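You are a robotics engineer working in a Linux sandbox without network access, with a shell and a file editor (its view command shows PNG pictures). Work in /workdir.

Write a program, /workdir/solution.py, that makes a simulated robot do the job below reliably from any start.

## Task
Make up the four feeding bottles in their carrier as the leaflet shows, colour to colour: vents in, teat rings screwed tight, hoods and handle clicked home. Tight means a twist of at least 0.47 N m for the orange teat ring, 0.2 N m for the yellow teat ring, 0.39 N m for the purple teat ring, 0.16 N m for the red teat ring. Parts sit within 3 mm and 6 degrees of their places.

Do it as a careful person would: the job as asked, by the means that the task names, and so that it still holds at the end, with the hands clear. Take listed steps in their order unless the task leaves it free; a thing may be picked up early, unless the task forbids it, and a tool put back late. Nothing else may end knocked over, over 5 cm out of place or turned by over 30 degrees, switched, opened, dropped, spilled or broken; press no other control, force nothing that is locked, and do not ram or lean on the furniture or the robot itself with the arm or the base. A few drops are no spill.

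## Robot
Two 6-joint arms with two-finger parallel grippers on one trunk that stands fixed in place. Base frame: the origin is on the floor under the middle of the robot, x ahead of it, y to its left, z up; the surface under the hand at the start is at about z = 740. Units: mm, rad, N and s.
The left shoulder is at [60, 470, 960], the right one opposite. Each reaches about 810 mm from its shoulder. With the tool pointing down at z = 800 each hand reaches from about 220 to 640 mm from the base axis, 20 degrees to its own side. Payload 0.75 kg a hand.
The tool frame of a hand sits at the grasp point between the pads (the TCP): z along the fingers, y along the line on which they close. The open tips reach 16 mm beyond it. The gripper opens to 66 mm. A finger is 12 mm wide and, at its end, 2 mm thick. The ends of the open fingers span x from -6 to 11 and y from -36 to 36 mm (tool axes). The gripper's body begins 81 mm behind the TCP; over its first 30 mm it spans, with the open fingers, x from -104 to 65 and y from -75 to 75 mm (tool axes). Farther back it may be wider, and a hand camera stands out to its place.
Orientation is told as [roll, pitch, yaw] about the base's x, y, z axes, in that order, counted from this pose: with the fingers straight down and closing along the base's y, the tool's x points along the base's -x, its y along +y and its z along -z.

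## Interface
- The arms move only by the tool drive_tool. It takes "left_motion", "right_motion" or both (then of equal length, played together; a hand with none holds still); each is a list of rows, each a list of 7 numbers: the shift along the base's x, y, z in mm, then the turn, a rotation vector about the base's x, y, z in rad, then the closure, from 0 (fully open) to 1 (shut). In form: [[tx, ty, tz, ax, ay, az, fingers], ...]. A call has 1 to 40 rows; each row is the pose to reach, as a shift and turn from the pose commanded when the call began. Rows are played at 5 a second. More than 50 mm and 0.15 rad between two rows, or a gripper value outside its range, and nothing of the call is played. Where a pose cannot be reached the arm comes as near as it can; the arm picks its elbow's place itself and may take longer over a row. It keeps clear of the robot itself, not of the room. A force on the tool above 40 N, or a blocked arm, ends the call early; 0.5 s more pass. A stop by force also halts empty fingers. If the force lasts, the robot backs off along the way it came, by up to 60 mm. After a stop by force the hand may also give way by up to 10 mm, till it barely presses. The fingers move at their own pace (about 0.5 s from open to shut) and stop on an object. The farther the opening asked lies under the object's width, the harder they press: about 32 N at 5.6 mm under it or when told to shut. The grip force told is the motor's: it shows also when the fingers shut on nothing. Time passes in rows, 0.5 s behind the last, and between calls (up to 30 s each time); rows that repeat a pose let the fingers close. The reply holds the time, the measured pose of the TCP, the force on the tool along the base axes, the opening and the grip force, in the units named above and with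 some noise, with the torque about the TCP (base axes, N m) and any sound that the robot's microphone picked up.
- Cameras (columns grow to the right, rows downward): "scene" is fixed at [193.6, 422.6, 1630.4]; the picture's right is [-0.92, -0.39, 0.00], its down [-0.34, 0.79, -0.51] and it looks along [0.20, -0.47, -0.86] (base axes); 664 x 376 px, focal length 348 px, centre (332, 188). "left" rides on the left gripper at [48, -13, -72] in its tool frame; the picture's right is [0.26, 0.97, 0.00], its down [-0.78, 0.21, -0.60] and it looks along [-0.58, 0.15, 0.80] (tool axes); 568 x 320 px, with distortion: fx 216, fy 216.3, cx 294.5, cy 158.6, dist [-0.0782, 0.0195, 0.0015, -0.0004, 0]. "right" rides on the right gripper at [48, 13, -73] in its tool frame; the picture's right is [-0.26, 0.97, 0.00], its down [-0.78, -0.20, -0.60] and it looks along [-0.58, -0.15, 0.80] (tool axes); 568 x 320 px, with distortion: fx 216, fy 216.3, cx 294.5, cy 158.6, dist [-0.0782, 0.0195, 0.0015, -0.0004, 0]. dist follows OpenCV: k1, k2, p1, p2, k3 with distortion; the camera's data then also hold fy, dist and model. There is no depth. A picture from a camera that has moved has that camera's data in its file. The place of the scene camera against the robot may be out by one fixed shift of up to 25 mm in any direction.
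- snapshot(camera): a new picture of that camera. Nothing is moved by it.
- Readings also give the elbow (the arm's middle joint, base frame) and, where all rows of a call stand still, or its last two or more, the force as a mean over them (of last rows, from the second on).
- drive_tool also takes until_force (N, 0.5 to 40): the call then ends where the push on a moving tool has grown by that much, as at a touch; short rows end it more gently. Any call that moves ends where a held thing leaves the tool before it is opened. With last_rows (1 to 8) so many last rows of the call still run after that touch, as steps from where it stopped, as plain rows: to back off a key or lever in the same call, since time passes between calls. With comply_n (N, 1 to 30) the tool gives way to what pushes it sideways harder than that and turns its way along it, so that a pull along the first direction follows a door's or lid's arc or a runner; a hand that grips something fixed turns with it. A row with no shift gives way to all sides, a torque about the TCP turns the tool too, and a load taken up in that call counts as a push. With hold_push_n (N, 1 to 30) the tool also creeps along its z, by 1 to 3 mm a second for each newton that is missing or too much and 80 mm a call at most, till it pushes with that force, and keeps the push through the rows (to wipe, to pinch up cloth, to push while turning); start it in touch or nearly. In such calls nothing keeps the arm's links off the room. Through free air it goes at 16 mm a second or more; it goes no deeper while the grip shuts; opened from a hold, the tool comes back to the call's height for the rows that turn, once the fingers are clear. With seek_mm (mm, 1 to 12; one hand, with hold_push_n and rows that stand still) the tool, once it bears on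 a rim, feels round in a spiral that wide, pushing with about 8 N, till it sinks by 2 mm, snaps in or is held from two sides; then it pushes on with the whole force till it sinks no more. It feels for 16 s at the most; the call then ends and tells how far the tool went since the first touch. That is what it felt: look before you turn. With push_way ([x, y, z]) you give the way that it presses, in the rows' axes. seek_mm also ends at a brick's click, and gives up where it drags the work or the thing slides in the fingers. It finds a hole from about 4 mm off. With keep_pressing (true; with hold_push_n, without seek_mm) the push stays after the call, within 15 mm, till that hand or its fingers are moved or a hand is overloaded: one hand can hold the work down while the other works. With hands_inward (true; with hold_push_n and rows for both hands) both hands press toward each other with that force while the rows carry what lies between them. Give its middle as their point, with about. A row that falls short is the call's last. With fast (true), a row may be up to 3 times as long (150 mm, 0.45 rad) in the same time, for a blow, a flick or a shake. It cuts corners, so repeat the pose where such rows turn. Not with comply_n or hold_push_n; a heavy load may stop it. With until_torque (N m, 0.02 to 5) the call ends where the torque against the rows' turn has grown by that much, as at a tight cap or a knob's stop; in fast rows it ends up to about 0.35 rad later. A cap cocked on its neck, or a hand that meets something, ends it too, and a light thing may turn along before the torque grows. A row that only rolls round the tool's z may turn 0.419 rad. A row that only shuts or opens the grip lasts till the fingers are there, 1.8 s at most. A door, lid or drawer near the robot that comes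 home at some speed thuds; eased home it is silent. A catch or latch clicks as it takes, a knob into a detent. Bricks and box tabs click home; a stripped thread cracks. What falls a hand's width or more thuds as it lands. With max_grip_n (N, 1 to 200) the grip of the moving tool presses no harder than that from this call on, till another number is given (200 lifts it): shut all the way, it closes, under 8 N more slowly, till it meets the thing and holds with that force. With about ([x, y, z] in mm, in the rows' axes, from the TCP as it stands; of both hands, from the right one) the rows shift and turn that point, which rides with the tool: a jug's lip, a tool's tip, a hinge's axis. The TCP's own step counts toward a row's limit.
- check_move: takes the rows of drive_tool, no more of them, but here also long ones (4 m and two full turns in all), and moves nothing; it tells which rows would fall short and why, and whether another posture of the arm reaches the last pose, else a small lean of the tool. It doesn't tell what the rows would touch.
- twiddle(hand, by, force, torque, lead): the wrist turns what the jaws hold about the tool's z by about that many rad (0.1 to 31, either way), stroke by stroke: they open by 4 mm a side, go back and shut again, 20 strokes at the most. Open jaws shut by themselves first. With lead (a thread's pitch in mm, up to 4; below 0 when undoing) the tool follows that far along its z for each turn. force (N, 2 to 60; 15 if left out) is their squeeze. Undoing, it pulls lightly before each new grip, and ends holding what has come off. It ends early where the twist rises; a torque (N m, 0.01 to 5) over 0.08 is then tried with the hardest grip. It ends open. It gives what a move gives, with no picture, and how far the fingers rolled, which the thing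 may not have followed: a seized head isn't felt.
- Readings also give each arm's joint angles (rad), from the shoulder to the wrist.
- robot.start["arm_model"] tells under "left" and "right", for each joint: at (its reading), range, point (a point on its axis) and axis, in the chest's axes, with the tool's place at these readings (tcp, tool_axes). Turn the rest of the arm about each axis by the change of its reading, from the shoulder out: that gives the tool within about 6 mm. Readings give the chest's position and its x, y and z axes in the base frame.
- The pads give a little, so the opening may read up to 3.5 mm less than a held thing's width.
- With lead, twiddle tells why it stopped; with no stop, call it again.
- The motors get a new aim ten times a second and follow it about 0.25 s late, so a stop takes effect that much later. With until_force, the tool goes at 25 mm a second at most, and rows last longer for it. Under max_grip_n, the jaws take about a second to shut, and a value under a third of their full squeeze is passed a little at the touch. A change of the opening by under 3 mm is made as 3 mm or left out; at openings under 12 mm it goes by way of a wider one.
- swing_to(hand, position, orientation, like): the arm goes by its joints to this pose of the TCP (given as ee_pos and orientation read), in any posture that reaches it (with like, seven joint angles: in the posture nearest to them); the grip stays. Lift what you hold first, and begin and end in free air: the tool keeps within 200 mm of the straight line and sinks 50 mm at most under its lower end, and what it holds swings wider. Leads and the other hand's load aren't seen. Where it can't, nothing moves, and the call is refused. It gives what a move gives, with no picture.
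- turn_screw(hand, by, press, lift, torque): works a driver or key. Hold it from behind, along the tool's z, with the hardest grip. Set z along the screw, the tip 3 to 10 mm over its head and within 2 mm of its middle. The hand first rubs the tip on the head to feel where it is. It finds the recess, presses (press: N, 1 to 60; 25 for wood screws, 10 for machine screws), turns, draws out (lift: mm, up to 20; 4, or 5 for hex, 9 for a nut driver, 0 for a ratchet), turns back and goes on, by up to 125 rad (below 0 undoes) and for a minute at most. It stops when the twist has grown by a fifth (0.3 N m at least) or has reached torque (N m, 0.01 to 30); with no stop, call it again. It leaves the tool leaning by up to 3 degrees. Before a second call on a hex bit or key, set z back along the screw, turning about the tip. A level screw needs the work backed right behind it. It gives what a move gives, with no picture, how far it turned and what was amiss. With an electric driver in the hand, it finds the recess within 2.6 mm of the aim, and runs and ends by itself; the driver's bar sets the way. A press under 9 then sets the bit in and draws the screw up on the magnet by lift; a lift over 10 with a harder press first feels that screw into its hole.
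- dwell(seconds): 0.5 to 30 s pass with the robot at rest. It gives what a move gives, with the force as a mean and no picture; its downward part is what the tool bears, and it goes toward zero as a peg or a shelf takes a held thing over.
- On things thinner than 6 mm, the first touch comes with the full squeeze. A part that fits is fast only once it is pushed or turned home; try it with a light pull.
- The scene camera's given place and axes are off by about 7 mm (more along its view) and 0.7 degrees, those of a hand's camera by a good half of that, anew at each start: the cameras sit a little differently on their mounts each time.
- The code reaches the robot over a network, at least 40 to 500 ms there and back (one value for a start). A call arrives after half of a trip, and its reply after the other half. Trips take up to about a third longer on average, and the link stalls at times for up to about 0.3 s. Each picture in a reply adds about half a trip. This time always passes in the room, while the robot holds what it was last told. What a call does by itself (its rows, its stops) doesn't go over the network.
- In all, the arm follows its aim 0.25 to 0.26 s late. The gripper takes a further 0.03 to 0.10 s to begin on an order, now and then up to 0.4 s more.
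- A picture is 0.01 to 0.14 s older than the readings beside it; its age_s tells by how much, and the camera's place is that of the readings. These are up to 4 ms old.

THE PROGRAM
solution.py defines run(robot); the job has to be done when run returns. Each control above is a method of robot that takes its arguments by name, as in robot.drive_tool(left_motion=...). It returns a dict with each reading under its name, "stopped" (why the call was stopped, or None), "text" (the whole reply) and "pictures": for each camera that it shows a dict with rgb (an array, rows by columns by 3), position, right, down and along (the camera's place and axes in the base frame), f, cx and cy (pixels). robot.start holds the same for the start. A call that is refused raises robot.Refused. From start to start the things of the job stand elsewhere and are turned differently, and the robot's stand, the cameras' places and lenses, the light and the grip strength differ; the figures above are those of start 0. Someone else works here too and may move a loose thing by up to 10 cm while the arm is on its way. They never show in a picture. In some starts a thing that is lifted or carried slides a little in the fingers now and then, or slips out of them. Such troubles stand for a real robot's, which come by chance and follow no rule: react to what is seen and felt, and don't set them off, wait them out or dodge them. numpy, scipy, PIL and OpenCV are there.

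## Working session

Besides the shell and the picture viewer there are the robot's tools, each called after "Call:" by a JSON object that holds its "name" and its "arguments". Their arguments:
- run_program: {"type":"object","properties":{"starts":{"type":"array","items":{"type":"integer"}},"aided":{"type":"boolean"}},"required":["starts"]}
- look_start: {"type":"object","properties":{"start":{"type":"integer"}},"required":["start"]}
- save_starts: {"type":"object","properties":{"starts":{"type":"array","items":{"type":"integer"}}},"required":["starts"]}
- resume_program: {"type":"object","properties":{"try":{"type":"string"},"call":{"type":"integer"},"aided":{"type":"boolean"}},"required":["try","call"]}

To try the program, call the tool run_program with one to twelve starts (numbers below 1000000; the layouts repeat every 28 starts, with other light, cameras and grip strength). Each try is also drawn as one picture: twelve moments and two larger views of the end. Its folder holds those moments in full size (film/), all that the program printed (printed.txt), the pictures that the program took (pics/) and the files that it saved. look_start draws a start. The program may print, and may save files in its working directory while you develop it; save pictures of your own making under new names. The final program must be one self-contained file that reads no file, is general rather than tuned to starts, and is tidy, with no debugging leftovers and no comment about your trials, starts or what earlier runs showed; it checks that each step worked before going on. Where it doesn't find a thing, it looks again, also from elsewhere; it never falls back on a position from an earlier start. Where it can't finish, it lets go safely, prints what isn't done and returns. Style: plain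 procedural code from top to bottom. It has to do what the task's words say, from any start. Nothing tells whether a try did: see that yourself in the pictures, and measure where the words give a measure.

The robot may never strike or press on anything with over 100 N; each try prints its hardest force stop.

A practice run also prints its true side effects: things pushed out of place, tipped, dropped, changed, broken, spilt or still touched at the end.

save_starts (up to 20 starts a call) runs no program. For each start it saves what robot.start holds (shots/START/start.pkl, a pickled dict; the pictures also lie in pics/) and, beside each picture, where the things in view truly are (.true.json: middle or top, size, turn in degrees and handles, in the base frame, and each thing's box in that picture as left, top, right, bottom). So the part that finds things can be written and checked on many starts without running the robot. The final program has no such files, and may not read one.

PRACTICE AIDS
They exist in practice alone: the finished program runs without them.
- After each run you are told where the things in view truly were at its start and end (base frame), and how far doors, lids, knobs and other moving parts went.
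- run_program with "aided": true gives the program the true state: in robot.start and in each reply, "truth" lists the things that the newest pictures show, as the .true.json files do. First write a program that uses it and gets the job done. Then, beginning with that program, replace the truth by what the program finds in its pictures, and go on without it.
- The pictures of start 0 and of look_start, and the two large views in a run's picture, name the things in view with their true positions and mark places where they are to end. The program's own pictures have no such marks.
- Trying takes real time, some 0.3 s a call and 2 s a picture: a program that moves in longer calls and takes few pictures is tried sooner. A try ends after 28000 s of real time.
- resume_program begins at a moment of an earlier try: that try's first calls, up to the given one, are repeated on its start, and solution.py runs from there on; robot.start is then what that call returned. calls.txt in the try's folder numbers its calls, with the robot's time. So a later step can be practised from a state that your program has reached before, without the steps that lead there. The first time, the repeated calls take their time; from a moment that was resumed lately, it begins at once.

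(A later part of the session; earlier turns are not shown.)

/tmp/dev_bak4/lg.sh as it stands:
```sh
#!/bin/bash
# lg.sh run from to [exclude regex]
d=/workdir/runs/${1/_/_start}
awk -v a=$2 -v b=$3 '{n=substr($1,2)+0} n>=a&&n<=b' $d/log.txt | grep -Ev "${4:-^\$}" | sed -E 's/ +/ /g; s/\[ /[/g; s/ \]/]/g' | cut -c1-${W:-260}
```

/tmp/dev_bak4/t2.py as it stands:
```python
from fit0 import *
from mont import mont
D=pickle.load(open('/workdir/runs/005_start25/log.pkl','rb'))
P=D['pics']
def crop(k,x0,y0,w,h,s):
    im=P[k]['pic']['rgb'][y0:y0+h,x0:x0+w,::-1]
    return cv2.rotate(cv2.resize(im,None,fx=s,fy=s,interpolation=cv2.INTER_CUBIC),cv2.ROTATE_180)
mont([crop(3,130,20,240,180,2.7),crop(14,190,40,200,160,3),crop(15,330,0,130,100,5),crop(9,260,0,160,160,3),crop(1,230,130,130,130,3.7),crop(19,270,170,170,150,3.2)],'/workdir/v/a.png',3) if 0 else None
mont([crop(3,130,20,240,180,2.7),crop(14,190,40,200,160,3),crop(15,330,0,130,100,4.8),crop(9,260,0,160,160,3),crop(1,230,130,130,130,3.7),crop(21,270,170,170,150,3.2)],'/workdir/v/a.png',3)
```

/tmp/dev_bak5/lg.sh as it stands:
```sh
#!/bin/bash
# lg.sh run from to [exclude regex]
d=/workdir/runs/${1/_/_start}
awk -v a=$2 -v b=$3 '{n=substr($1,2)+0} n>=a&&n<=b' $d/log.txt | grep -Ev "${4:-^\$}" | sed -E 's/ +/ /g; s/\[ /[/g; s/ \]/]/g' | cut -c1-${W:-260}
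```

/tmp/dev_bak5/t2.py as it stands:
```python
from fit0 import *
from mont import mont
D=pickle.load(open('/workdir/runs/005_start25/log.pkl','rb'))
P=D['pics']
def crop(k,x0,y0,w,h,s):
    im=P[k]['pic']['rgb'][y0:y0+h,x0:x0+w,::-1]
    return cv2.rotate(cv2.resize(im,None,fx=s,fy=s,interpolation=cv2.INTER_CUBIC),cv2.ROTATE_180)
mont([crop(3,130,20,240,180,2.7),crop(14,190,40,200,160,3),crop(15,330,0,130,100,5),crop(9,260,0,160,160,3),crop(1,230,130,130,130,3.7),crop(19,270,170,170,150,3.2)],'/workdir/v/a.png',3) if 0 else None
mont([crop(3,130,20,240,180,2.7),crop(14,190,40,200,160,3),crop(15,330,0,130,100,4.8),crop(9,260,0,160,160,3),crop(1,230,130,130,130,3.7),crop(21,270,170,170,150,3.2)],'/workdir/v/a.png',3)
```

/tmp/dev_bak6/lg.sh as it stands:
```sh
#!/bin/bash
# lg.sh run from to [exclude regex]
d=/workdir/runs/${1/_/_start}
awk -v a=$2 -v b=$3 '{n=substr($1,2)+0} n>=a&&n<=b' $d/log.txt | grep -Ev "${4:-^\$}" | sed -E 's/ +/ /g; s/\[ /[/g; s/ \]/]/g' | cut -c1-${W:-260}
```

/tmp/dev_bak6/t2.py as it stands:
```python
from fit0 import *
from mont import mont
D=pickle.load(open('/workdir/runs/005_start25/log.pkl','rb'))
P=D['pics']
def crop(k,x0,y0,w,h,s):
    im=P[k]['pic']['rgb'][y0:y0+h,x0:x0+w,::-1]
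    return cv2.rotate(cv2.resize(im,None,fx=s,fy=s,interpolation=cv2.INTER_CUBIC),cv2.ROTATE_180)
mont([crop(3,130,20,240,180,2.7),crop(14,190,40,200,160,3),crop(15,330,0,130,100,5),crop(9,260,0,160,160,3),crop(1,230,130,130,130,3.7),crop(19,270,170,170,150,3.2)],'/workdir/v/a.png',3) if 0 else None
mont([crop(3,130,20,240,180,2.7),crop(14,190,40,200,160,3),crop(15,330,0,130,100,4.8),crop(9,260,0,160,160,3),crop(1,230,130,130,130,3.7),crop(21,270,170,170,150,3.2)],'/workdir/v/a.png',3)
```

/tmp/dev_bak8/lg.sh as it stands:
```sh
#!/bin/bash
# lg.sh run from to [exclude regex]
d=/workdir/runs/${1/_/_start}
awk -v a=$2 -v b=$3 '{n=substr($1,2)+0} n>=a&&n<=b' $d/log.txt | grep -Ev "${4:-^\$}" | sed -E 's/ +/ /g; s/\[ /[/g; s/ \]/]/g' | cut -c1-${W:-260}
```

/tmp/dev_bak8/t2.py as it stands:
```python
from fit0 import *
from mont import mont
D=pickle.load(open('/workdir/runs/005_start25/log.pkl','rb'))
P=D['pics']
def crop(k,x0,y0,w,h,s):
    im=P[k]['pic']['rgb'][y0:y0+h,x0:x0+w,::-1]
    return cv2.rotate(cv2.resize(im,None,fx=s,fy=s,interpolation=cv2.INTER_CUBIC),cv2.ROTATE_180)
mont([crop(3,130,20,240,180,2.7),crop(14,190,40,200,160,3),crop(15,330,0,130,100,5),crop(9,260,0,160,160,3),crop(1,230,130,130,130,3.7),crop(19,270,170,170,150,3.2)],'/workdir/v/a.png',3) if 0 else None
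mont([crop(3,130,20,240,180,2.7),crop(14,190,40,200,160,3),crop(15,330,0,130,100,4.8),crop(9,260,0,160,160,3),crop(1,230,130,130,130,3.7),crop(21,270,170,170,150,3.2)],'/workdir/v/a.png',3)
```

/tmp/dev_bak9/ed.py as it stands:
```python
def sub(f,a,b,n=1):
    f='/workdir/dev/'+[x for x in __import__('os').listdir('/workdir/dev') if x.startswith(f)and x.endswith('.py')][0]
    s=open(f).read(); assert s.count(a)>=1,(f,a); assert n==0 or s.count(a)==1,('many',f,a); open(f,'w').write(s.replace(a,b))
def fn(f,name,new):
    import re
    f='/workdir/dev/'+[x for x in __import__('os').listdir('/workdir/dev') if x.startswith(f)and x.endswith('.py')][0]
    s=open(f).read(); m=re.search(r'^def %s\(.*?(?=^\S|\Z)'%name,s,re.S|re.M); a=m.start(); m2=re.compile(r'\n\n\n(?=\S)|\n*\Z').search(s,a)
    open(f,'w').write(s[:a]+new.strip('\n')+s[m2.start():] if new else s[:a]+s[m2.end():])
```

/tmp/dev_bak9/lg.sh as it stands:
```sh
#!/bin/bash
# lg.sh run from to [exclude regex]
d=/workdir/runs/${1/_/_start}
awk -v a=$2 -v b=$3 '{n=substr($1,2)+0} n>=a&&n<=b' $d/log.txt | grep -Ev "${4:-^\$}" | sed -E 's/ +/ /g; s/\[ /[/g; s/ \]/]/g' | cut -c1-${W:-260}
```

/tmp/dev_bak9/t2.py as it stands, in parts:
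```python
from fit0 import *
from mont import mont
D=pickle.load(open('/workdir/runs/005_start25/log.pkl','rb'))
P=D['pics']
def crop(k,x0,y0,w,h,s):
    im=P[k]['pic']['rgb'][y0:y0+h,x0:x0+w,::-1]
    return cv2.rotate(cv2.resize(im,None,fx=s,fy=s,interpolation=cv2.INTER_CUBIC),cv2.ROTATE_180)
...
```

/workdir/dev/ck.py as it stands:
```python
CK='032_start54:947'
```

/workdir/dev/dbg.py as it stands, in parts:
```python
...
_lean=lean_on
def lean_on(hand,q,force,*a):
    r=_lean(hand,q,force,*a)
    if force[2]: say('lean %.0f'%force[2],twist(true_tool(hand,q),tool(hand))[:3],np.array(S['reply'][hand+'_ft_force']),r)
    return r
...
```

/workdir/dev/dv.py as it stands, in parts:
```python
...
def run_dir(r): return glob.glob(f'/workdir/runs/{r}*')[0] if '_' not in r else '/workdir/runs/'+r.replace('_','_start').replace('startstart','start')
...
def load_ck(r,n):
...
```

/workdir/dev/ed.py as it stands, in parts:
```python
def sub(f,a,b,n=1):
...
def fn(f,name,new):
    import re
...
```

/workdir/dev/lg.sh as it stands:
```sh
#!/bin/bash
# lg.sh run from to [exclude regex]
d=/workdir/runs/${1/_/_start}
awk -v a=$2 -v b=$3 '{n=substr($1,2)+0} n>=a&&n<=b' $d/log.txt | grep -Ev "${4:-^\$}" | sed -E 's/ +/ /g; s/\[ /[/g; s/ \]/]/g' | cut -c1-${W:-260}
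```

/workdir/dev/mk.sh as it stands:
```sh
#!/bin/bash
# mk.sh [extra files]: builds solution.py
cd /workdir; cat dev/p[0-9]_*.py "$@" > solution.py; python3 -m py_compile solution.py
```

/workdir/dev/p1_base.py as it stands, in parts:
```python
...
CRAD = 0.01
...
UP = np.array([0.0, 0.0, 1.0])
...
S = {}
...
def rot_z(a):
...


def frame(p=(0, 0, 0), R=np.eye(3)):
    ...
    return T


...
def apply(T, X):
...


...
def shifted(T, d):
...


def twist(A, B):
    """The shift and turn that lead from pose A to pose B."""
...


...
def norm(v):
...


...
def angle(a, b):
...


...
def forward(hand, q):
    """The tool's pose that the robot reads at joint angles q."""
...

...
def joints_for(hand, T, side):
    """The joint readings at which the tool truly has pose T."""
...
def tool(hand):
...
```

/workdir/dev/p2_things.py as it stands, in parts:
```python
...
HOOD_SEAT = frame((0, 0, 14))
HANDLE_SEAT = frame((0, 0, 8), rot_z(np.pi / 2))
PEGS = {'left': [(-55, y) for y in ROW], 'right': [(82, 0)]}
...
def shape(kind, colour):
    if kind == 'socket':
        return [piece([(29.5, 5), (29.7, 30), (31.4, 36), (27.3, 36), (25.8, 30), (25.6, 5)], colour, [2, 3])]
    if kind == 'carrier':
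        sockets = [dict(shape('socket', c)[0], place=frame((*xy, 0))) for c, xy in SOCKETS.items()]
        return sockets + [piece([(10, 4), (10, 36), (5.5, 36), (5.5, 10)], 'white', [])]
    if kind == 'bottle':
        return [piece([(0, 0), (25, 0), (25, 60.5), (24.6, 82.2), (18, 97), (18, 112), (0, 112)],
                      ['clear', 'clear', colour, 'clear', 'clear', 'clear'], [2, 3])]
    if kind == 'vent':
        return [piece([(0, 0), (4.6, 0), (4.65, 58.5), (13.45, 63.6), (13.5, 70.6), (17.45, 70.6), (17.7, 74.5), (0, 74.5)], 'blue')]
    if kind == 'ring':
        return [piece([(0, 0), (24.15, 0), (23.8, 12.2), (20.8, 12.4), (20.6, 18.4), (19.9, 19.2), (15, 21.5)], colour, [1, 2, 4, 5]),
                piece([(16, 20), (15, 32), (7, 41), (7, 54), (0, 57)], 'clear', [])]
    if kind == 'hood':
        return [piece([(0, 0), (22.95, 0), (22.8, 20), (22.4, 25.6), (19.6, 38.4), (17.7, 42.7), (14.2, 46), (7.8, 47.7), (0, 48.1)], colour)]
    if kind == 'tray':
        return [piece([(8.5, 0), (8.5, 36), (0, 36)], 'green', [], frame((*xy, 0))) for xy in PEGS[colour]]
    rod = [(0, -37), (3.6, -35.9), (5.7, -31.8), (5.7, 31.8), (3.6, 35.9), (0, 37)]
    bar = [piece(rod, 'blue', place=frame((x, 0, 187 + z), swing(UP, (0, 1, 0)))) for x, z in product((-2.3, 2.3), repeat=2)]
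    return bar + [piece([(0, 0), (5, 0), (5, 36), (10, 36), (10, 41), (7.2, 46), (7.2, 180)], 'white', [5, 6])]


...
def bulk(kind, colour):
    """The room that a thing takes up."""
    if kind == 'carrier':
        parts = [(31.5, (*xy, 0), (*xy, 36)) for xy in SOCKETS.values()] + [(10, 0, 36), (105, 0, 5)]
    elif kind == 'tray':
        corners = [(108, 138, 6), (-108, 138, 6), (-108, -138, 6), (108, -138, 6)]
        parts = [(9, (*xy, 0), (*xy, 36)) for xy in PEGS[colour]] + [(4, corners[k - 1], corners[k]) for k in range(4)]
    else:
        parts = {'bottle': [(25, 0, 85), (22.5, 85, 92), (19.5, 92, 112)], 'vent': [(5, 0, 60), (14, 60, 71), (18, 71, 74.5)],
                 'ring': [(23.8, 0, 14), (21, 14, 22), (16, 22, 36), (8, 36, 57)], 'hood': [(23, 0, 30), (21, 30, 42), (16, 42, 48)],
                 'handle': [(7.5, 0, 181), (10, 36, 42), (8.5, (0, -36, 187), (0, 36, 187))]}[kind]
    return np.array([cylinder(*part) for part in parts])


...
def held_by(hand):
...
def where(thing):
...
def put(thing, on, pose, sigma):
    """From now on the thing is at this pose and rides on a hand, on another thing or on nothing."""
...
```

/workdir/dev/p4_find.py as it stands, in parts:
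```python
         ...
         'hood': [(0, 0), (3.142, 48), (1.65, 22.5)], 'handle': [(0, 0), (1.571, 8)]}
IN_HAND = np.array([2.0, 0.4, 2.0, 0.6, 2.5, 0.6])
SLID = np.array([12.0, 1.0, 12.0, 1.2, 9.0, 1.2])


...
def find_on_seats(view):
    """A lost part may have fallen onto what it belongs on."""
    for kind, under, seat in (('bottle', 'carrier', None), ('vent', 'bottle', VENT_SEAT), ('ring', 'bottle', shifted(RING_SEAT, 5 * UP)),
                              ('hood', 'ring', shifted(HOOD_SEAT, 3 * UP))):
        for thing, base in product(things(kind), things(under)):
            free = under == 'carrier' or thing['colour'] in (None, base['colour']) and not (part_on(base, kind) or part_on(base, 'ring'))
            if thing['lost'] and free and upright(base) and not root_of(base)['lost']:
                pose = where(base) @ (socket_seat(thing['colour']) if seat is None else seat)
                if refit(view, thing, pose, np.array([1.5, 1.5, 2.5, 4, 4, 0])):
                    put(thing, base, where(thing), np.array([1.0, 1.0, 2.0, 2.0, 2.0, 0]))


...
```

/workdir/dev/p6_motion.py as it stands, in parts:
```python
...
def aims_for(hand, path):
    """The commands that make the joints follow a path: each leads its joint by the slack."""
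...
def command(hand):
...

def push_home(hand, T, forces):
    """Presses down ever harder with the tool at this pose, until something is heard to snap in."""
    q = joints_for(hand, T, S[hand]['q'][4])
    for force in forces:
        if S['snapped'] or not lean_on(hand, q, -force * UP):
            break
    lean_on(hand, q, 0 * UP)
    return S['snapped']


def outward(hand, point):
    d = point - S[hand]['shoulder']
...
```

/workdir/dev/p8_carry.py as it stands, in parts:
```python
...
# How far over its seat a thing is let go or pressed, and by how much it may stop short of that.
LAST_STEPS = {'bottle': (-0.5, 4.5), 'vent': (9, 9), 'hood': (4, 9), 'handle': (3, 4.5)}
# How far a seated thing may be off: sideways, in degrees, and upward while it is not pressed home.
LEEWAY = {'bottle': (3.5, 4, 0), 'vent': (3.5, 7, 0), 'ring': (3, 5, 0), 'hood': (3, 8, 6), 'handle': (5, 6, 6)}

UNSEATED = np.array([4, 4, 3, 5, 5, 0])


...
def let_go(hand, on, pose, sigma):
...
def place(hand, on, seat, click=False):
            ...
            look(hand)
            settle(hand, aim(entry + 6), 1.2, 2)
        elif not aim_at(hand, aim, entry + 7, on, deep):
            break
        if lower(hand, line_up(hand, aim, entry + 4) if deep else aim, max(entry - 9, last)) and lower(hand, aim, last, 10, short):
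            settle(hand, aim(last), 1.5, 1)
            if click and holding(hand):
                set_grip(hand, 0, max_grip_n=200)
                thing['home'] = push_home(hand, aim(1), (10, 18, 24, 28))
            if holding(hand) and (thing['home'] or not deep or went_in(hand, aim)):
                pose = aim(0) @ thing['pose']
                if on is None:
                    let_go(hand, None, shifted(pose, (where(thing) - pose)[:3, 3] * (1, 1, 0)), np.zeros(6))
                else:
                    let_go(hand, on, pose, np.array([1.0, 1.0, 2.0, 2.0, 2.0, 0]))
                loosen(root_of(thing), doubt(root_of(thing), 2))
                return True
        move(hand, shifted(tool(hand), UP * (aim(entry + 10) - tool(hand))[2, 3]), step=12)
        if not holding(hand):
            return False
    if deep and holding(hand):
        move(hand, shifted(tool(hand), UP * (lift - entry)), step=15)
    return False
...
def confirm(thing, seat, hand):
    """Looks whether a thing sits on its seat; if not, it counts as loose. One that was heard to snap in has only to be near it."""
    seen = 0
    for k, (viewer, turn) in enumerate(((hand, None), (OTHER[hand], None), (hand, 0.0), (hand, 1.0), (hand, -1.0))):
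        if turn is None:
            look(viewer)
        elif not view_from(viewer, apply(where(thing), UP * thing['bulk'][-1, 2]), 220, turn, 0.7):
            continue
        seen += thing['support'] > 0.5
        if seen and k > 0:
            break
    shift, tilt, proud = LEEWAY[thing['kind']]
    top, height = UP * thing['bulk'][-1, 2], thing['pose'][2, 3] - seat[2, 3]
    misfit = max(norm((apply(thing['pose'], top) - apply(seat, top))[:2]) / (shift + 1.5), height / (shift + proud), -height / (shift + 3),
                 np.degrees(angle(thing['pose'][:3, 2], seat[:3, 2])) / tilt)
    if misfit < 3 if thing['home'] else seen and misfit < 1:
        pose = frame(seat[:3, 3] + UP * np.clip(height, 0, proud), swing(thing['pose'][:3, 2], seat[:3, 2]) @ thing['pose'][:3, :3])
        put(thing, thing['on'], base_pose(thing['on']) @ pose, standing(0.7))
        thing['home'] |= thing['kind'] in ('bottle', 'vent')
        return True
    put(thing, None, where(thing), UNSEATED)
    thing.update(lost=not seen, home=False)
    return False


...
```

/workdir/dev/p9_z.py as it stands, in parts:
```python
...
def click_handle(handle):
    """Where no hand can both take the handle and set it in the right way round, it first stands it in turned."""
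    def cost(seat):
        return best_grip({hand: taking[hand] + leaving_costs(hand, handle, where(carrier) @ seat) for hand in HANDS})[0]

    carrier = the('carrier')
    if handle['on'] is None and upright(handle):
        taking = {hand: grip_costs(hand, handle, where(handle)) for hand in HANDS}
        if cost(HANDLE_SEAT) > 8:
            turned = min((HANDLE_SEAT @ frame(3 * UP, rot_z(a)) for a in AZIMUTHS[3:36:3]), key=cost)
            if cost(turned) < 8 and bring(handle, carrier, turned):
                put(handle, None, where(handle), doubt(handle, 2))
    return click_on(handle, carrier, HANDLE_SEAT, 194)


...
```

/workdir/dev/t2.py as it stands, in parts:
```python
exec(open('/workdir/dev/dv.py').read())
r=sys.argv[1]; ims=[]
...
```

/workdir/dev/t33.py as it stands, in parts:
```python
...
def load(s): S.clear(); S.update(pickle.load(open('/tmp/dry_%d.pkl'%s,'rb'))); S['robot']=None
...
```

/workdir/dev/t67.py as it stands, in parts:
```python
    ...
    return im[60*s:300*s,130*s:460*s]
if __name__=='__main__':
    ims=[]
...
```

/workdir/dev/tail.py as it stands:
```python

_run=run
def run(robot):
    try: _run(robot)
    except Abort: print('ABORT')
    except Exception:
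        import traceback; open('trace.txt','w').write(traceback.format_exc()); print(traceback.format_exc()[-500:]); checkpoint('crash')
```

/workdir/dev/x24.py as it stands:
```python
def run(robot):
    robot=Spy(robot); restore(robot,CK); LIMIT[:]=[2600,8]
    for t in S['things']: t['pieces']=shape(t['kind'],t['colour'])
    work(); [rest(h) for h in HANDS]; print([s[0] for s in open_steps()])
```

```bash
cd /workdir/dev; python3 t2.py 036_52 964 966 969 971 | cut -c1-100
```

```text
964 left foot rel [-0.69 -0.65 11.48] tilt [-0.32  0.24] sup 0.78 sd [1.09 0.48 0.44] inhand [-0.69 
966 left foot rel [-0.7  -0.63 11.48] tilt [-0.33  0.23] sup 0.00 sd [1.09 0.48 0.44] inhand [-0.7  
969 right foot rel [-0.33 -0.58 11.89] tilt [-0.05 -0.03] sup 0.85 sd [0.41 0.43 0.25] inhand [-0.33
971 right foot rel [-0.37 -0.42 11.98] tilt [ 0.02 -0.01] sup 0.74 sd [0.4  0.34 0.21] inhand [-0.37
```

View /workdir/v/a.png

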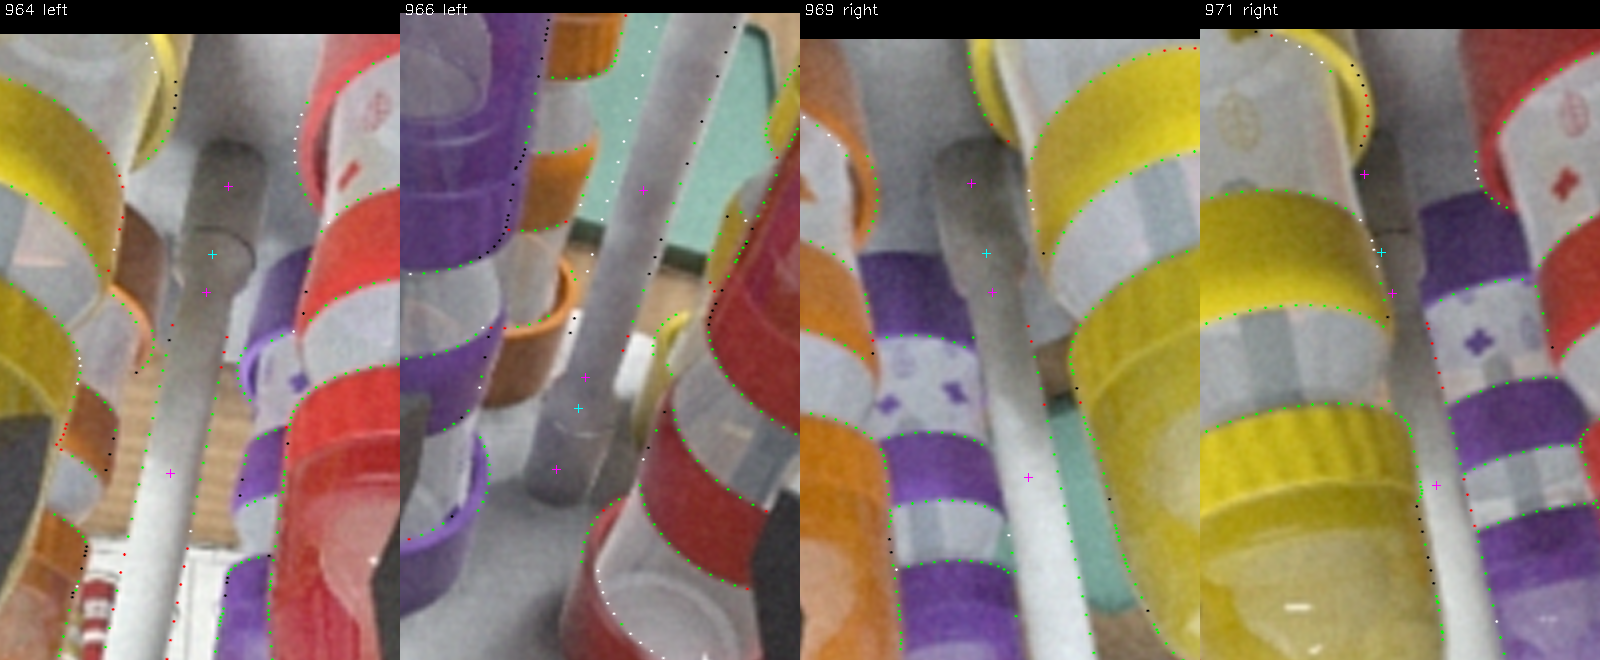

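```bash
cd /workdir/dev; cat > e1.py <<'EOF'
from ed import *
sub('p2',"HANDLE_SEAT = frame((0, 0, 8),","HANDLE_SEAT = frame((0, 0, 11),")
sub('p2',"(5, 36), (10, 36), (10, 41), (7.2, 46), (7.2, 180)]","(5, 25), (10, 25), (10, 33), (7.2, 40), (7.2, 180)]")
sub('p2',"(10, 36, 42), (8.5,","(10, 25, 36), (8.5,")
sub('p8',"'handle': (3, 4.5)}","'handle': (1, 4.5)}")
sub('p8',"push_home(hand, aim(1),","push_home(hand, aim(last - 3),")
sub('p8',"'handle': (5, 6, 6)}\n\nUNSEATED","'handle': (5, 5, 4)}\nUNSEATED")
sub('p9_z',"frame(3 * UP, rot_z(a))","frame(UP, rot_z(a))")
sub('p8',"let_go(hand, on, pose, np.array([1.0, 1.0, 2.0, 2.0, 2.0, 0]))","let_go(hand, on, pose, SEATED)")
sub('p4',"put(thing, base, where(thing), np.array([1.0, 1.0, 2.0, 2.0, 2.0, 0]))","put(thing, base, where(thing), SEATED)")
sub('p8',"UNSEATED = np.array([4, 4, 3, 5, 5, 0])\n","")
sub('p4',"""IN_HAND = np.array([2.0, 0.4, 2.0, 0.6, 2.5, 0.6])
SLID = np.array([12.0, 1.0, 12.0, 1.2, 9.0, 1.2])
""","""# How unsure the pose of a thing is: held, slid in the fingers, just set on its seat, and not sitting right.
IN_HAND = np.array([2.0, 0.4, 2.0, 0.6, 2.5, 0.6])
SLID = np.array([12.0, 1.0, 12.0, 1.2, 9.0, 1.2])
SEATED = np.array([1.0, 1.0, 2.0, 2.0, 2.0, 3.0])
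UNSEATED = np.array([4.0, 4.0, 3.0, 5.0, 5.0, 5.0])
""")
sub('p8',"""    misfit = max(norm((apply(thing['pose'], top) - apply(seat, top))[:2]) / (shift + 1.5), height / (shift + proud), -height / (shift + 3),
                 np.degrees(angle(thing['pose'][:3, 2], seat[:3, 2])) / tilt)
""","""    turn = np.arcsin(min(abs(thing['pose'][:3, 0] @ seat[:3, 1]), 1)) * (thing['kind'] == 'handle')
    misfit = max(norm((apply(thing['pose'], top) - apply(seat, top))[:2]) / (shift + 1.5), height / (shift + proud), -height / (shift + 3),
                 np.degrees(max(angle(thing['pose'][:3, 2], seat[:3, 2]), turn)) / tilt)
""")
fn('p6','push_home','''
def push_home(hand, T, forces):
    """Presses straight down ever harder with the tool at this pose, until something is heard to snap in."""
    shift = np.zeros(3)
    for force in forces:
        if S['snapped'] or not lean_on(hand, joints_for(hand, shifted(T, shift), S[hand]['q'][4]), -force * UP):
            break
        shift = np.clip(shift + 0.7 * (T - tool(hand))[:3, 3] * (1, 1, 0), -5, 5)
    lean_on(hand, joints_for(hand, T, S[hand]['q'][4]), 0 * UP)
    return S['snapped']
''')
EOF
python3 e1.py; sed -i 's/^def lean_on(hand,q,force,\*a):/def lean_on(hand,q,force,*a):/; s/say(.lean %.0f.%force\[2\],twist(true_tool(hand,q),tool(hand))\[:3\]/say("lean %.0f"%force[2],twist(sys._getframe(1).f_locals.get("T",true_tool(hand,q)),tool(hand))[:3]/' dbg.py; ls ../runs/032_start54/ck_*hood*; sed -i "s/t\['pieces'\]=shape(t\['kind'\],t\['colour'\])/t['pieces']=shape(t['kind'],t['colour']); t['bulk']=bulk(t['kind'],t['colour'])/" x24.py
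```

```text
../runs/032_start54/ck_701_click_hood.pkl
../runs/032_start54/ck_786_click_hood.pkl
../runs/032_start54/ck_842_click_hood.pkl
../runs/032_start54/ck_873_click_hood.pkl
../runs/032_start54/ck_915_click_hood.pkl
```

```bash
cd /workdir/dev; cat >> dbg.py <<'EOF'
_follow=follow
def follow(hand,path,free=True,**o):
    A=S[hand]; q0,l0,c0=A['q'].copy(),A['lag'].copy(),command(hand); aims=aims_for(hand,path+path[-1:]); r=_follow(hand,path,free,**o); R=S['reply']
    pickle.dump(dict(n=S['robot'].n,hand=hand,q0=q0,lag0=l0,c0=c0,path=np.array(path),aims=np.array(aims),q=A['q'].copy(),lag=A['lag'].copy(),free=free,done=r,held=held_by(hand) is not None,F=R[hand+'_ft_force'],T=R[hand+'_torque'],by=sys._getframe(2).f_code.co_name),open('moves.pkl','ab'))
    return r
EOF
echo "CK='032_start54:701'" > ck.py; ./mk.sh dev/dbg.py dev/ck.py dev/x24.py dev/tail.py
```

```text
(no output)
```

Call:
{"name": "resume_program", "arguments": {"try": "032_start54", "call": 701}}

```text
start 54: the program ran to its end; ended at 1221 s after 213 calls; force stops 0; side effects: none; picture: runs/037_start54/film.png
truly, at the start (base frame, mm): bottle carrier middle [417.0, 9.0, 758.0], turned -89.0 degrees; orange banded bottle middle [486.0, 242.0, 800.0], turned -87.0 degrees; vent tube middle [424.0, 248.0, 755.0], turned -8.0 degrees; yellow banded bottle middle [479.0, 374.0, 800.0], turned -87.0 degrees; vent tube middle [362.0, 240.0, 755.0], turned 33.0 degrees; purple banded bottle middle [490.0, 176.0, 800.0], turned -87.0 degrees; vent tube middle [328.0, 331.0, 757.0], turned -46.0 degrees; red banded bottle middle [482.0, 308.0, 800.0], turned -87.0 degrees; vent tube middle [385.0, 170.0, 781.0], turned 93.0 degrees; orange teat ring middle [341.0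, -217.0, 772.0], turned 76.0 degrees; orange hood middle [392.0, -365.0, 768.0], turned 76.0 degrees; yellow teat ring middle [310.0, -345.0, 772.0], turned 76.0 degrees; yellow hood middle [407.0, -301.0, 768.0], turned 76.0 degrees; purple teat ring middle [356.0, -153.0, 772.0], turned 76.0 degrees; purple hood middle [422.0, -236.0, 768.0], turned 76.0 degrees; red teat ring middle [325.0, -281.0, 772.0], turned 76.0 degrees
truly, at the end (base frame, mm): bottle carrier middle [419.0, 7.0, 758.0], turned -90.0 degrees; orange banded bottle middle [465.0, 53.0, 802.0], turned -112.0 degrees; vent tube middle [374.0, 50.0, 825.0], turned -39.0 degrees; yellow banded bottle middle [464.0, -36.0, 802.0], turned -122.0 degrees; vent tube middle [465.0, 54.0, 825.0], turned 16.0 degrees; purple banded bottle middle [373.0, 51.0, 802.0], turned -115.0 degrees; vent tube middle [375.0, -38.0, 825.0], turned 34.0 degrees; red banded bottle middle [376.0, -38.0, 802.0], turned -86.0 degrees; vent tube middle [465.0, -37.0, 825.0], turned 107.0 degrees; orange teat ring middle [465.0, 53.0, 874.0], turned 34.0 degrees; orange hood middle [465.0, 53.0, 884.0], turned 109.0 degrees; yellow teat ring middle [464.0, -36.0, 874.0], turned 40.0 degrees; yellow hood middle [464.0, -36.0, 883.0], turned 141.0 degrees; purple teat ring middle [373.0, 51.0, 874.0], turned 61.0 degrees; purple hood middle [373.0, 51.0, 883.0], turned -123.0 degrees; red teat ring middle [376.0, -38.0, 874.0], turned 74.0 degrees
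[]
```

```bash
cd /workdir/dev; W=110 ./lg.sh 037_54 700 1100 'viewpoint|route|look|settle|put_down|rest|shut|grip|confirm' | head -70
```

```text
[701 0] click_hood orange hood
[701 0] pick right orange hood 7 4
[703 952] !! swing
[706 958] !! swing
[717 969] place right orange ring [0. 0. 14.] True
[719 972] !! swing
[727 984] lower 34 [-0.4 -0. 0.1] [-1.1 -1.6 1.8] True
[728 985] lower 4 [-2.6 0.5 2.4] [0.9 1.3 2.7] True
[731 989] lean -10 [0.3 -0.5 3.6] [3.6 3.5 12.] True
[732 991] lean -18 [-0.8 -2.9 2.] [1.3 0.3 19.] True
[733 992] !! drive heard: snap
[733 992] lean -24 [-4.5 -4.1 -4.3] [-2.8 -4. 22.9] True
[738 996] seen at [-0.4 0.4 -1.2] [-0.1 -0.1]
[738 996] click_hood purple hood
[738 996] pick right purple hood 4 49
[751 1012] place right purple ring [0. 0. 14.] True
[759 1025] lower 34 [-0.4 1.4 3.1] [0.6 0.1 1.6] True
[760 1026] lower 4 [4.9 -1.5 3.3] [-0.3 0.4 2.1] True
[763 1030] lean -10 [3.4 0.5 4.2] [1.7 1.4 8.9] True
[764 1031] lean -18 [1.3 -2.2 3.6] [4.5 4.9 16.8] True
[765 1033] lean -24 [0.2 -3.3 2.9] [-1.8 -6.1 20.7] True
[766 1034] lean -28 [0.1 -3.4 2.1] [-0.6 -5.6 23.3] True
[771 1038] seen at [-0.6 -0.3 -0.6] [0.1 0.8]
[771 1038] press purple hood 48
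[778 1052] lean -10 [-1. 1.2 0.3] [2.5 -3.7 10.3] True
[779 1054] lean -18 [-1.6 2.2 -0.] [-1.5 2.3 15.1] True
[780 1055] !! drive heard: snap
[780 1055] lean -24 [-1.1 2.1 -0.9] [-4.1 3.6 19.4] True
[785 1059] seen at [-0.1 -0.3 -0.6] [-0. -0.1]
[785 1059] click_hood yellow hood
[785 1059] pick right yellow hood 4 60
[794 1072] place right yellow ring [0. 0. 14.] True
[808 1090] lower 34 [-0. 1.1 -1.8] [2. 0.9 2.] True
[809 1091] lower 4 [2.3 -1.7 1.7] [0.8 -0.1 1.5] True
[812 1095] lean -10 [0.5 -1.4 -0.7] [2.5 2.9 7.] True
[813 1096] lean -18 [-0.2 -1.6 -0.8] [-0.9 -2.8 15.] True
[814 1098] !! drive heard: snap
[814 1098] lean -24 [-0.2 -1.8 -1.9] [-2.6 -3.8 19.8] True
[819 1102] seen at [-0.3 0.3 0.6] [-0.1 -0.2]
[819 1102] click_hood red hood
[819 1102] pick right red hood 0 10
[832 1120] place right red ring [0. 0. 14.] True
[841 1132] lower 34 [1.1 0.5 2.5] [1.3 0.3 2.5] True
[842 1133] lower 4 [0.7 0. 3.2] [1.2 0.5 3.7] True
[845 1137] lean -10 [-0.9 -1.6 -0.2] [-3.9 -4.8 5.6] True
[846 1138] lean -18 [-0.4 -0.9 -1.6] [-1.3 -2.5 14.3] True
[847 1140] !! drive heard: snap
[847 1140] lean -24 [-0.6 -1.3 -2.6] [-0.5 -1.6 18.3] True
[852 1144] seen at [-0.1 0.6 0.] [0.2 -0.]
[852 1144] click_handle handle
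[852 1144] pick right handle 9 54
[864 1159] place right carrier [0. 0. 11.] True
[885 1185] line_up right fn 29.00
[901 1202] foot [-1.5 1.7 42.9]
[902 1203] lower 16 [2.2 0.3 3.1] [0.2 0.6 1.6] True
[902 1203] foot [0.6 -0.6 30.1]
[903 1205] lower 1 [-0.5 -0.6 0.3] [-0.8 -0.1 1.1] True
[905 1207] lean -10 [-0.5 -0.7 2.8] [0.7 -0.1 9.5] True
[906 1208] lean -18 [-0.3 -0.2 2.9] [1.6 0.7 17.1] True
[907 1210] !! drive heard: snap
[907 1210] lean -24 [-0.9 -0.2 1.9] [0.2 -0.1 21.2] True
[912 1214] seen at [0.5 -0. 0.1] [-0.3 0.2]
```

```bash
cd /workdir/dev; cat > t3.py <<'EOF'
exec(open('/workdir/dev/dv.py').read())
np.set_printoptions(precision=1,suppress=True,linewidth=200,formatter={'float':lambda x:'%5.1f'%x})
load_ck('032_54',701)
def moves(r):
    f=open(run_dir(r)+'/moves.pkl','rb'); out=[]
    while True:
        try: out.append(pickle.load(f))
        except EOFError: return out
def jac(hand,q):
    T=forward(hand,q); return np.array([twist(T,forward(hand,q+e*1e-4))*np.repeat([1e-3,CRAD],3)/1e-4 for e in np.eye(6)])
if __name__=='__main__':
  for m in moves(sys.argv[1]):
    if int(sys.argv[2])<=m['n']<=int(sys.argv[3]) and m['hand']=='right':
        tau=jac('right',m['q'])@np.r_[m['F'],m['T']]
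        print(m['n'],m['by'][:6].ljust(6),'want',(m['path'][-1]-m['q0'])*1e3,'dcmd',(m['aims'][-1]-m['c0'])*1e3,'err',(m['q']-m['path'][-1])*1e3,'tau',-tau*10)
EOF
python3 t3.py 037_54 876 903
```

```text
877 settle want [  8.3  -4.6   3.8   6.0  -1.1  -6.4] dcmd [  9.7 -24.2   7.6  13.1  -0.0 -18.9] err [ -7.0   5.5  -2.4   0.1  -0.0  -5.5] tau [  7.4  -9.3   8.3  -0.5  10.2  -0.2]
878 settle want [  7.0  -5.5   2.4  -0.1   0.0   5.5] dcmd [  6.9  -5.5   2.4  -0.0  -0.0  11.0] err [  2.5   0.8  -0.8  -0.6   2.7  -0.2] tau [ 12.2  -8.6  11.0   0.5  12.0   0.5]
879 settle want [ -2.5  -0.8   0.8   0.6  -2.7   0.2] dcmd [-15.0  -0.0  -0.0   0.0  -2.7   0.0] err [ -5.7  -1.0   0.6  -0.3   1.0   2.4] tau [  5.1 -10.9   8.8   0.1  10.8   0.7]
882 settle want [  5.1   1.1  -0.2   0.0  -0.4  -4.4] dcmd [ 10.6   0.0   0.0   0.0   0.2 -10.6] err [ -3.5  -0.1  -1.0  -3.9  -1.0   1.9] tau [ 11.6 -10.3  11.6  -1.1  13.0  -0.8]
883 settle want [  3.5   0.1   1.0   3.9   1.0  -1.9] dcmd [  3.5  -0.0  -0.0   1.9  -0.0  -1.9] err [  0.6  -0.8  -0.9  -4.1  -0.6   0.4] tau [  8.5 -10.5   6.4  -0.5   8.8  -0.7]
886 line_u want [ -0.4  -6.6 -10.5 -11.2  12.1  18.7] dcmd [  0.0  -6.6 -29.9 -23.5  18.6  29.7] err [  1.1   6.4 -16.1 -17.8  13.4  14.6] tau [  3.6 -19.6 -11.7   3.8  -0.2   0.2]
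887 line_u want [ -1.2   3.8  33.6  36.9 -30.8 -43.5] dcmd [-14.6  36.2  41.0  32.3 -28.2 -43.6] err [ -6.9  -0.5  -2.9  -6.0   2.4  -1.1] tau [  1.2   8.0   7.6  -1.4   1.8   0.1]
888 line_u want [ 13.8 -12.3 -10.1 -13.5   8.7  33.6] dcmd [ 18.0 -38.0 -29.7 -25.5  16.5  41.1] err [ -5.7  -2.0  -3.4 -10.5  12.5   0.6] tau [  7.7 -20.0 -11.5   4.3   0.9   0.0]
889 line_u want [  5.6  12.2  21.0  29.9 -29.8 -29.7] dcmd [  5.6  36.7  35.9  29.6 -27.9 -38.1] err [  2.9   1.6  -2.0  -3.3  -3.2  -0.8] tau [  0.9   8.6   9.1  -1.7   2.7   0.0]
890 line_u want [ -7.1 -12.5 -14.3 -14.6  23.5  25.9] dcmd [-19.1 -36.1 -33.0 -23.9  25.7  33.7] err [ -2.2   5.1  -0.1  -0.8  -3.7  -1.4] tau [ -5.5 -21.4 -15.2   3.1  -3.1   0.3]
891 line_u want [  2.1   5.1  17.6  20.0 -13.6 -27.6] dcmd [ 12.2  34.0  34.6  25.6 -21.4 -37.3] err [  3.5  -0.9   3.6  -6.1  -4.0   2.3] tau [ -0.0   8.1   6.2  -1.7   0.9  -0.2]
892 line_u want [ -4.9  -5.1 -28.2 -14.7  24.2  28.5] dcmd [-12.5 -31.3 -41.3 -26.8  25.6  39.4] err [ -2.4   4.6  -0.9  -2.4   4.9  -2.8] tau [  0.6 -19.1  -9.5   2.2   0.5  -0.5]
893 line_u want [  2.3   5.5  18.5  21.5 -22.2 -26.1] dcmd [ 11.1  35.4  34.9  26.2 -24.8 -36.6] err [  4.0  -5.4  14.5   3.8  -8.3  -4.2] tau [  4.5   3.5  -1.3   1.1  -0.6  -0.3]
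894 line_u want [ -6.7  -0.1 -40.1 -24.4  29.8  34.2] dcmd [-13.8  -0.1 -42.2 -26.6  26.9  38.6] err [ -0.6   1.1  14.3   2.5  -5.5  -5.1] tau [ -5.2  -4.8 -15.2   2.7  -9.7   0.1]
895 line_u want [  0.5   9.0   3.4  16.4 -11.9 -23.6] dcmd [  0.0   8.9  28.9  24.0 -20.7 -35.5] err [ -0.7   1.9  -0.1   2.6  -1.8  -1.5] tau [ -4.7   4.4   3.7  -1.8   0.4  -0.4]
896 line_u want [  2.1 -16.5  -9.9 -19.7  16.3  28.1] dcmd [ 12.9 -44.0 -26.7 -23.1  19.9  35.2] err [  2.0  -7.0   6.6   2.2  -1.9  -1.8] tau [  2.4 -20.0 -13.1   4.3  -0.4   0.4]
897 line_u want [ -2.1  17.1  11.0  16.8 -15.4 -27.1] dcmd [-10.6  38.7  32.0  24.3 -22.1 -37.0] err [  0.3   2.3  -6.3   1.0  -3.2  -1.1] tau [ -1.3   6.5   5.8  -1.8   0.6  -0.3]
898 line_u want [  0.4 -19.8   1.1 -16.8  17.0  25.2] dcmd [  0.0 -42.6  -0.1 -21.8  19.1  32.8] err [ -0.9   7.5  -2.4  -9.9   8.4  12.1] tau [  3.6  -8.6   9.7  -0.7  10.0   0.5]
899 line_u want [  0.8   2.7  19.9  29.2 -25.6 -41.2] dcmd [  0.0  33.0  12.3  29.3 -26.2 -42.7] err [ -1.0   0.3  -6.3   1.9  -4.4  -5.3] tau [ -2.6   7.9   5.2  -1.9  -0.3  -0.3]
900 line_u want [  2.7 -16.2  -1.7 -18.9  18.1  31.7] dcmd [ 12.7 -40.9 -24.7 -23.0  19.0  35.0] err [  7.4   1.8  -3.0   1.3  -8.9   1.5] tau [  0.2 -16.0 -10.8   2.8  -1.1   0.3]
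901 line_u want [ -7.5   8.5  20.4  18.2  -8.3 -30.7] dcmd [-11.3  35.3  34.1  25.0 -19.2 -38.6] err [  1.8  -0.8  -4.1   5.8  -3.2  -7.0] tau [ -5.9  10.1   6.5  -2.9  -1.1  -0.2]
902 lower  want [ -1.9  15.6  24.8  20.5 -18.2 -31.7] dcmd [ -1.3  14.7  20.8  26.3 -21.4 -38.6] err [ -1.5  -1.5  -5.8  -0.9  -2.1  -0.7] tau [ -1.4   7.8   5.9  -1.2   0.2  -0.2]
903 lower  want [ -0.2  31.5   7.5  26.0 -15.0 -36.3] dcmd [  0.0  29.8   7.7  25.1 -17.2 -37.0] err [ -0.1  -3.6   5.8   2.9  -2.7  -7.9] tau [ -3.6   5.2   1.5  -1.2  -2.0  -0.5]
```

```bash
cd /workdir/dev; ls; cat mk.sh; cat dryall.sh; wc -l p*.py; ls /workdir/runs | tail -5
```

```text
cal_006_start25.pkl
cal_006_start26.pkl
cal_006_start3.pkl
cal_b006_start25.pkl
cal_b006_start26.pkl
cal_b006_start3.pkl
ck.py
dbg.py
dry.py
dryall.sh
dryh.py
dv.py
e1.py
ed.py
eng.py
ev.sh
fit0.py
kin.py
lg.sh
lk.py
lk2.py
mk.sh
mon.sh
mont.py
old_cal.py
p1_base.py
p2_things.py
p3_vision.py
p4_find.py
p5_plan.py
p6_motion.py
p7_survey.py
p8_carry.py
p9_ring.py
p9_z.py
t1.py
t10.py
t10_0.pkl
t10_1.pkl
t11.py
t12.py
t13.py
t14.py
t15.py
t16.py
t17.py
t18.py
t19.py
t2.py
t20.py
t21.py
t22.py
t23.py
t24.py
t25.py
t26.py
t27.py
t28.py
t29.py
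t3.pkl
t3.py
t30.py
t31.py
t32.py
t33.py
t34.py
t35.py
t36.py
t37.py
t38.py
t39.py
t4.py
t40.py
t41.py
t42.py
t43.py
t44.py
t45.py
t46.py
t47.py
t48.py
t49.py
t5.py
t50.py
t51.py
t52.py
t53.py
t54.py
t55.py
t56.py
t57.py
t58.py
t59.py
t6.py
t60.py
t61.py
t62.py
t63.py
t64.py
t65.py
t66.py
t67.py
t68.py
t7.py
t8.py
t9.pkl
t9.py
tail.py
vox.npy
x1.py
x10.py
x11.py
x12.py
x13.py
x14.py
x2.py
x20.py
x21.py
x22.py
x23.py
x24.py
x3.py
x4.py
x5.py
x6.py
x7.py
x8.py
x9.py
xlib.py
#!/bin/bash
# mk.sh [extra files]: builds solution.py
cd /workdir; cat dev/p[0-9]_*.py "$@" > solution.py; python3 -m py_compile solution.py
#!/bin/bash
cd /workdir/dev; echo "$@" | tr ' ' '\n' | xargs -P2 -I{} sh -c 'python3 dry.py {} > /tmp/dry_{}.txt 2>&1'
for s in "$@"; do cat /tmp/dry_$s.txt | sed -E "s/^ +([a-z]Bo:[lr]106[^ ]* ){4}/   /; s/[a-z]Bo:l106[^ ]* ~ [a-z]Bo:l74.88 [a-z]Ri:r7.0 ~ [a-z]Bo:l106[^ ]*/LONG/g; s/[a-z]Bo:l74.88 [a-z]Ri:r7.0/SHORT/g; s/'//g" | cut -c1-${W:-500}; done
   209 p1_base.py
   197 p2_things.py
   401 p3_vision.py
   214 p4_find.py
   252 p5_plan.py
   208 p6_motion.py
   108 p7_survey.py
   383 p8_carry.py
   255 p9_ring.py
   114 p9_z.py
  2341 total
033_start54
034_start54
035_start54
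036_start52
037_start54
```

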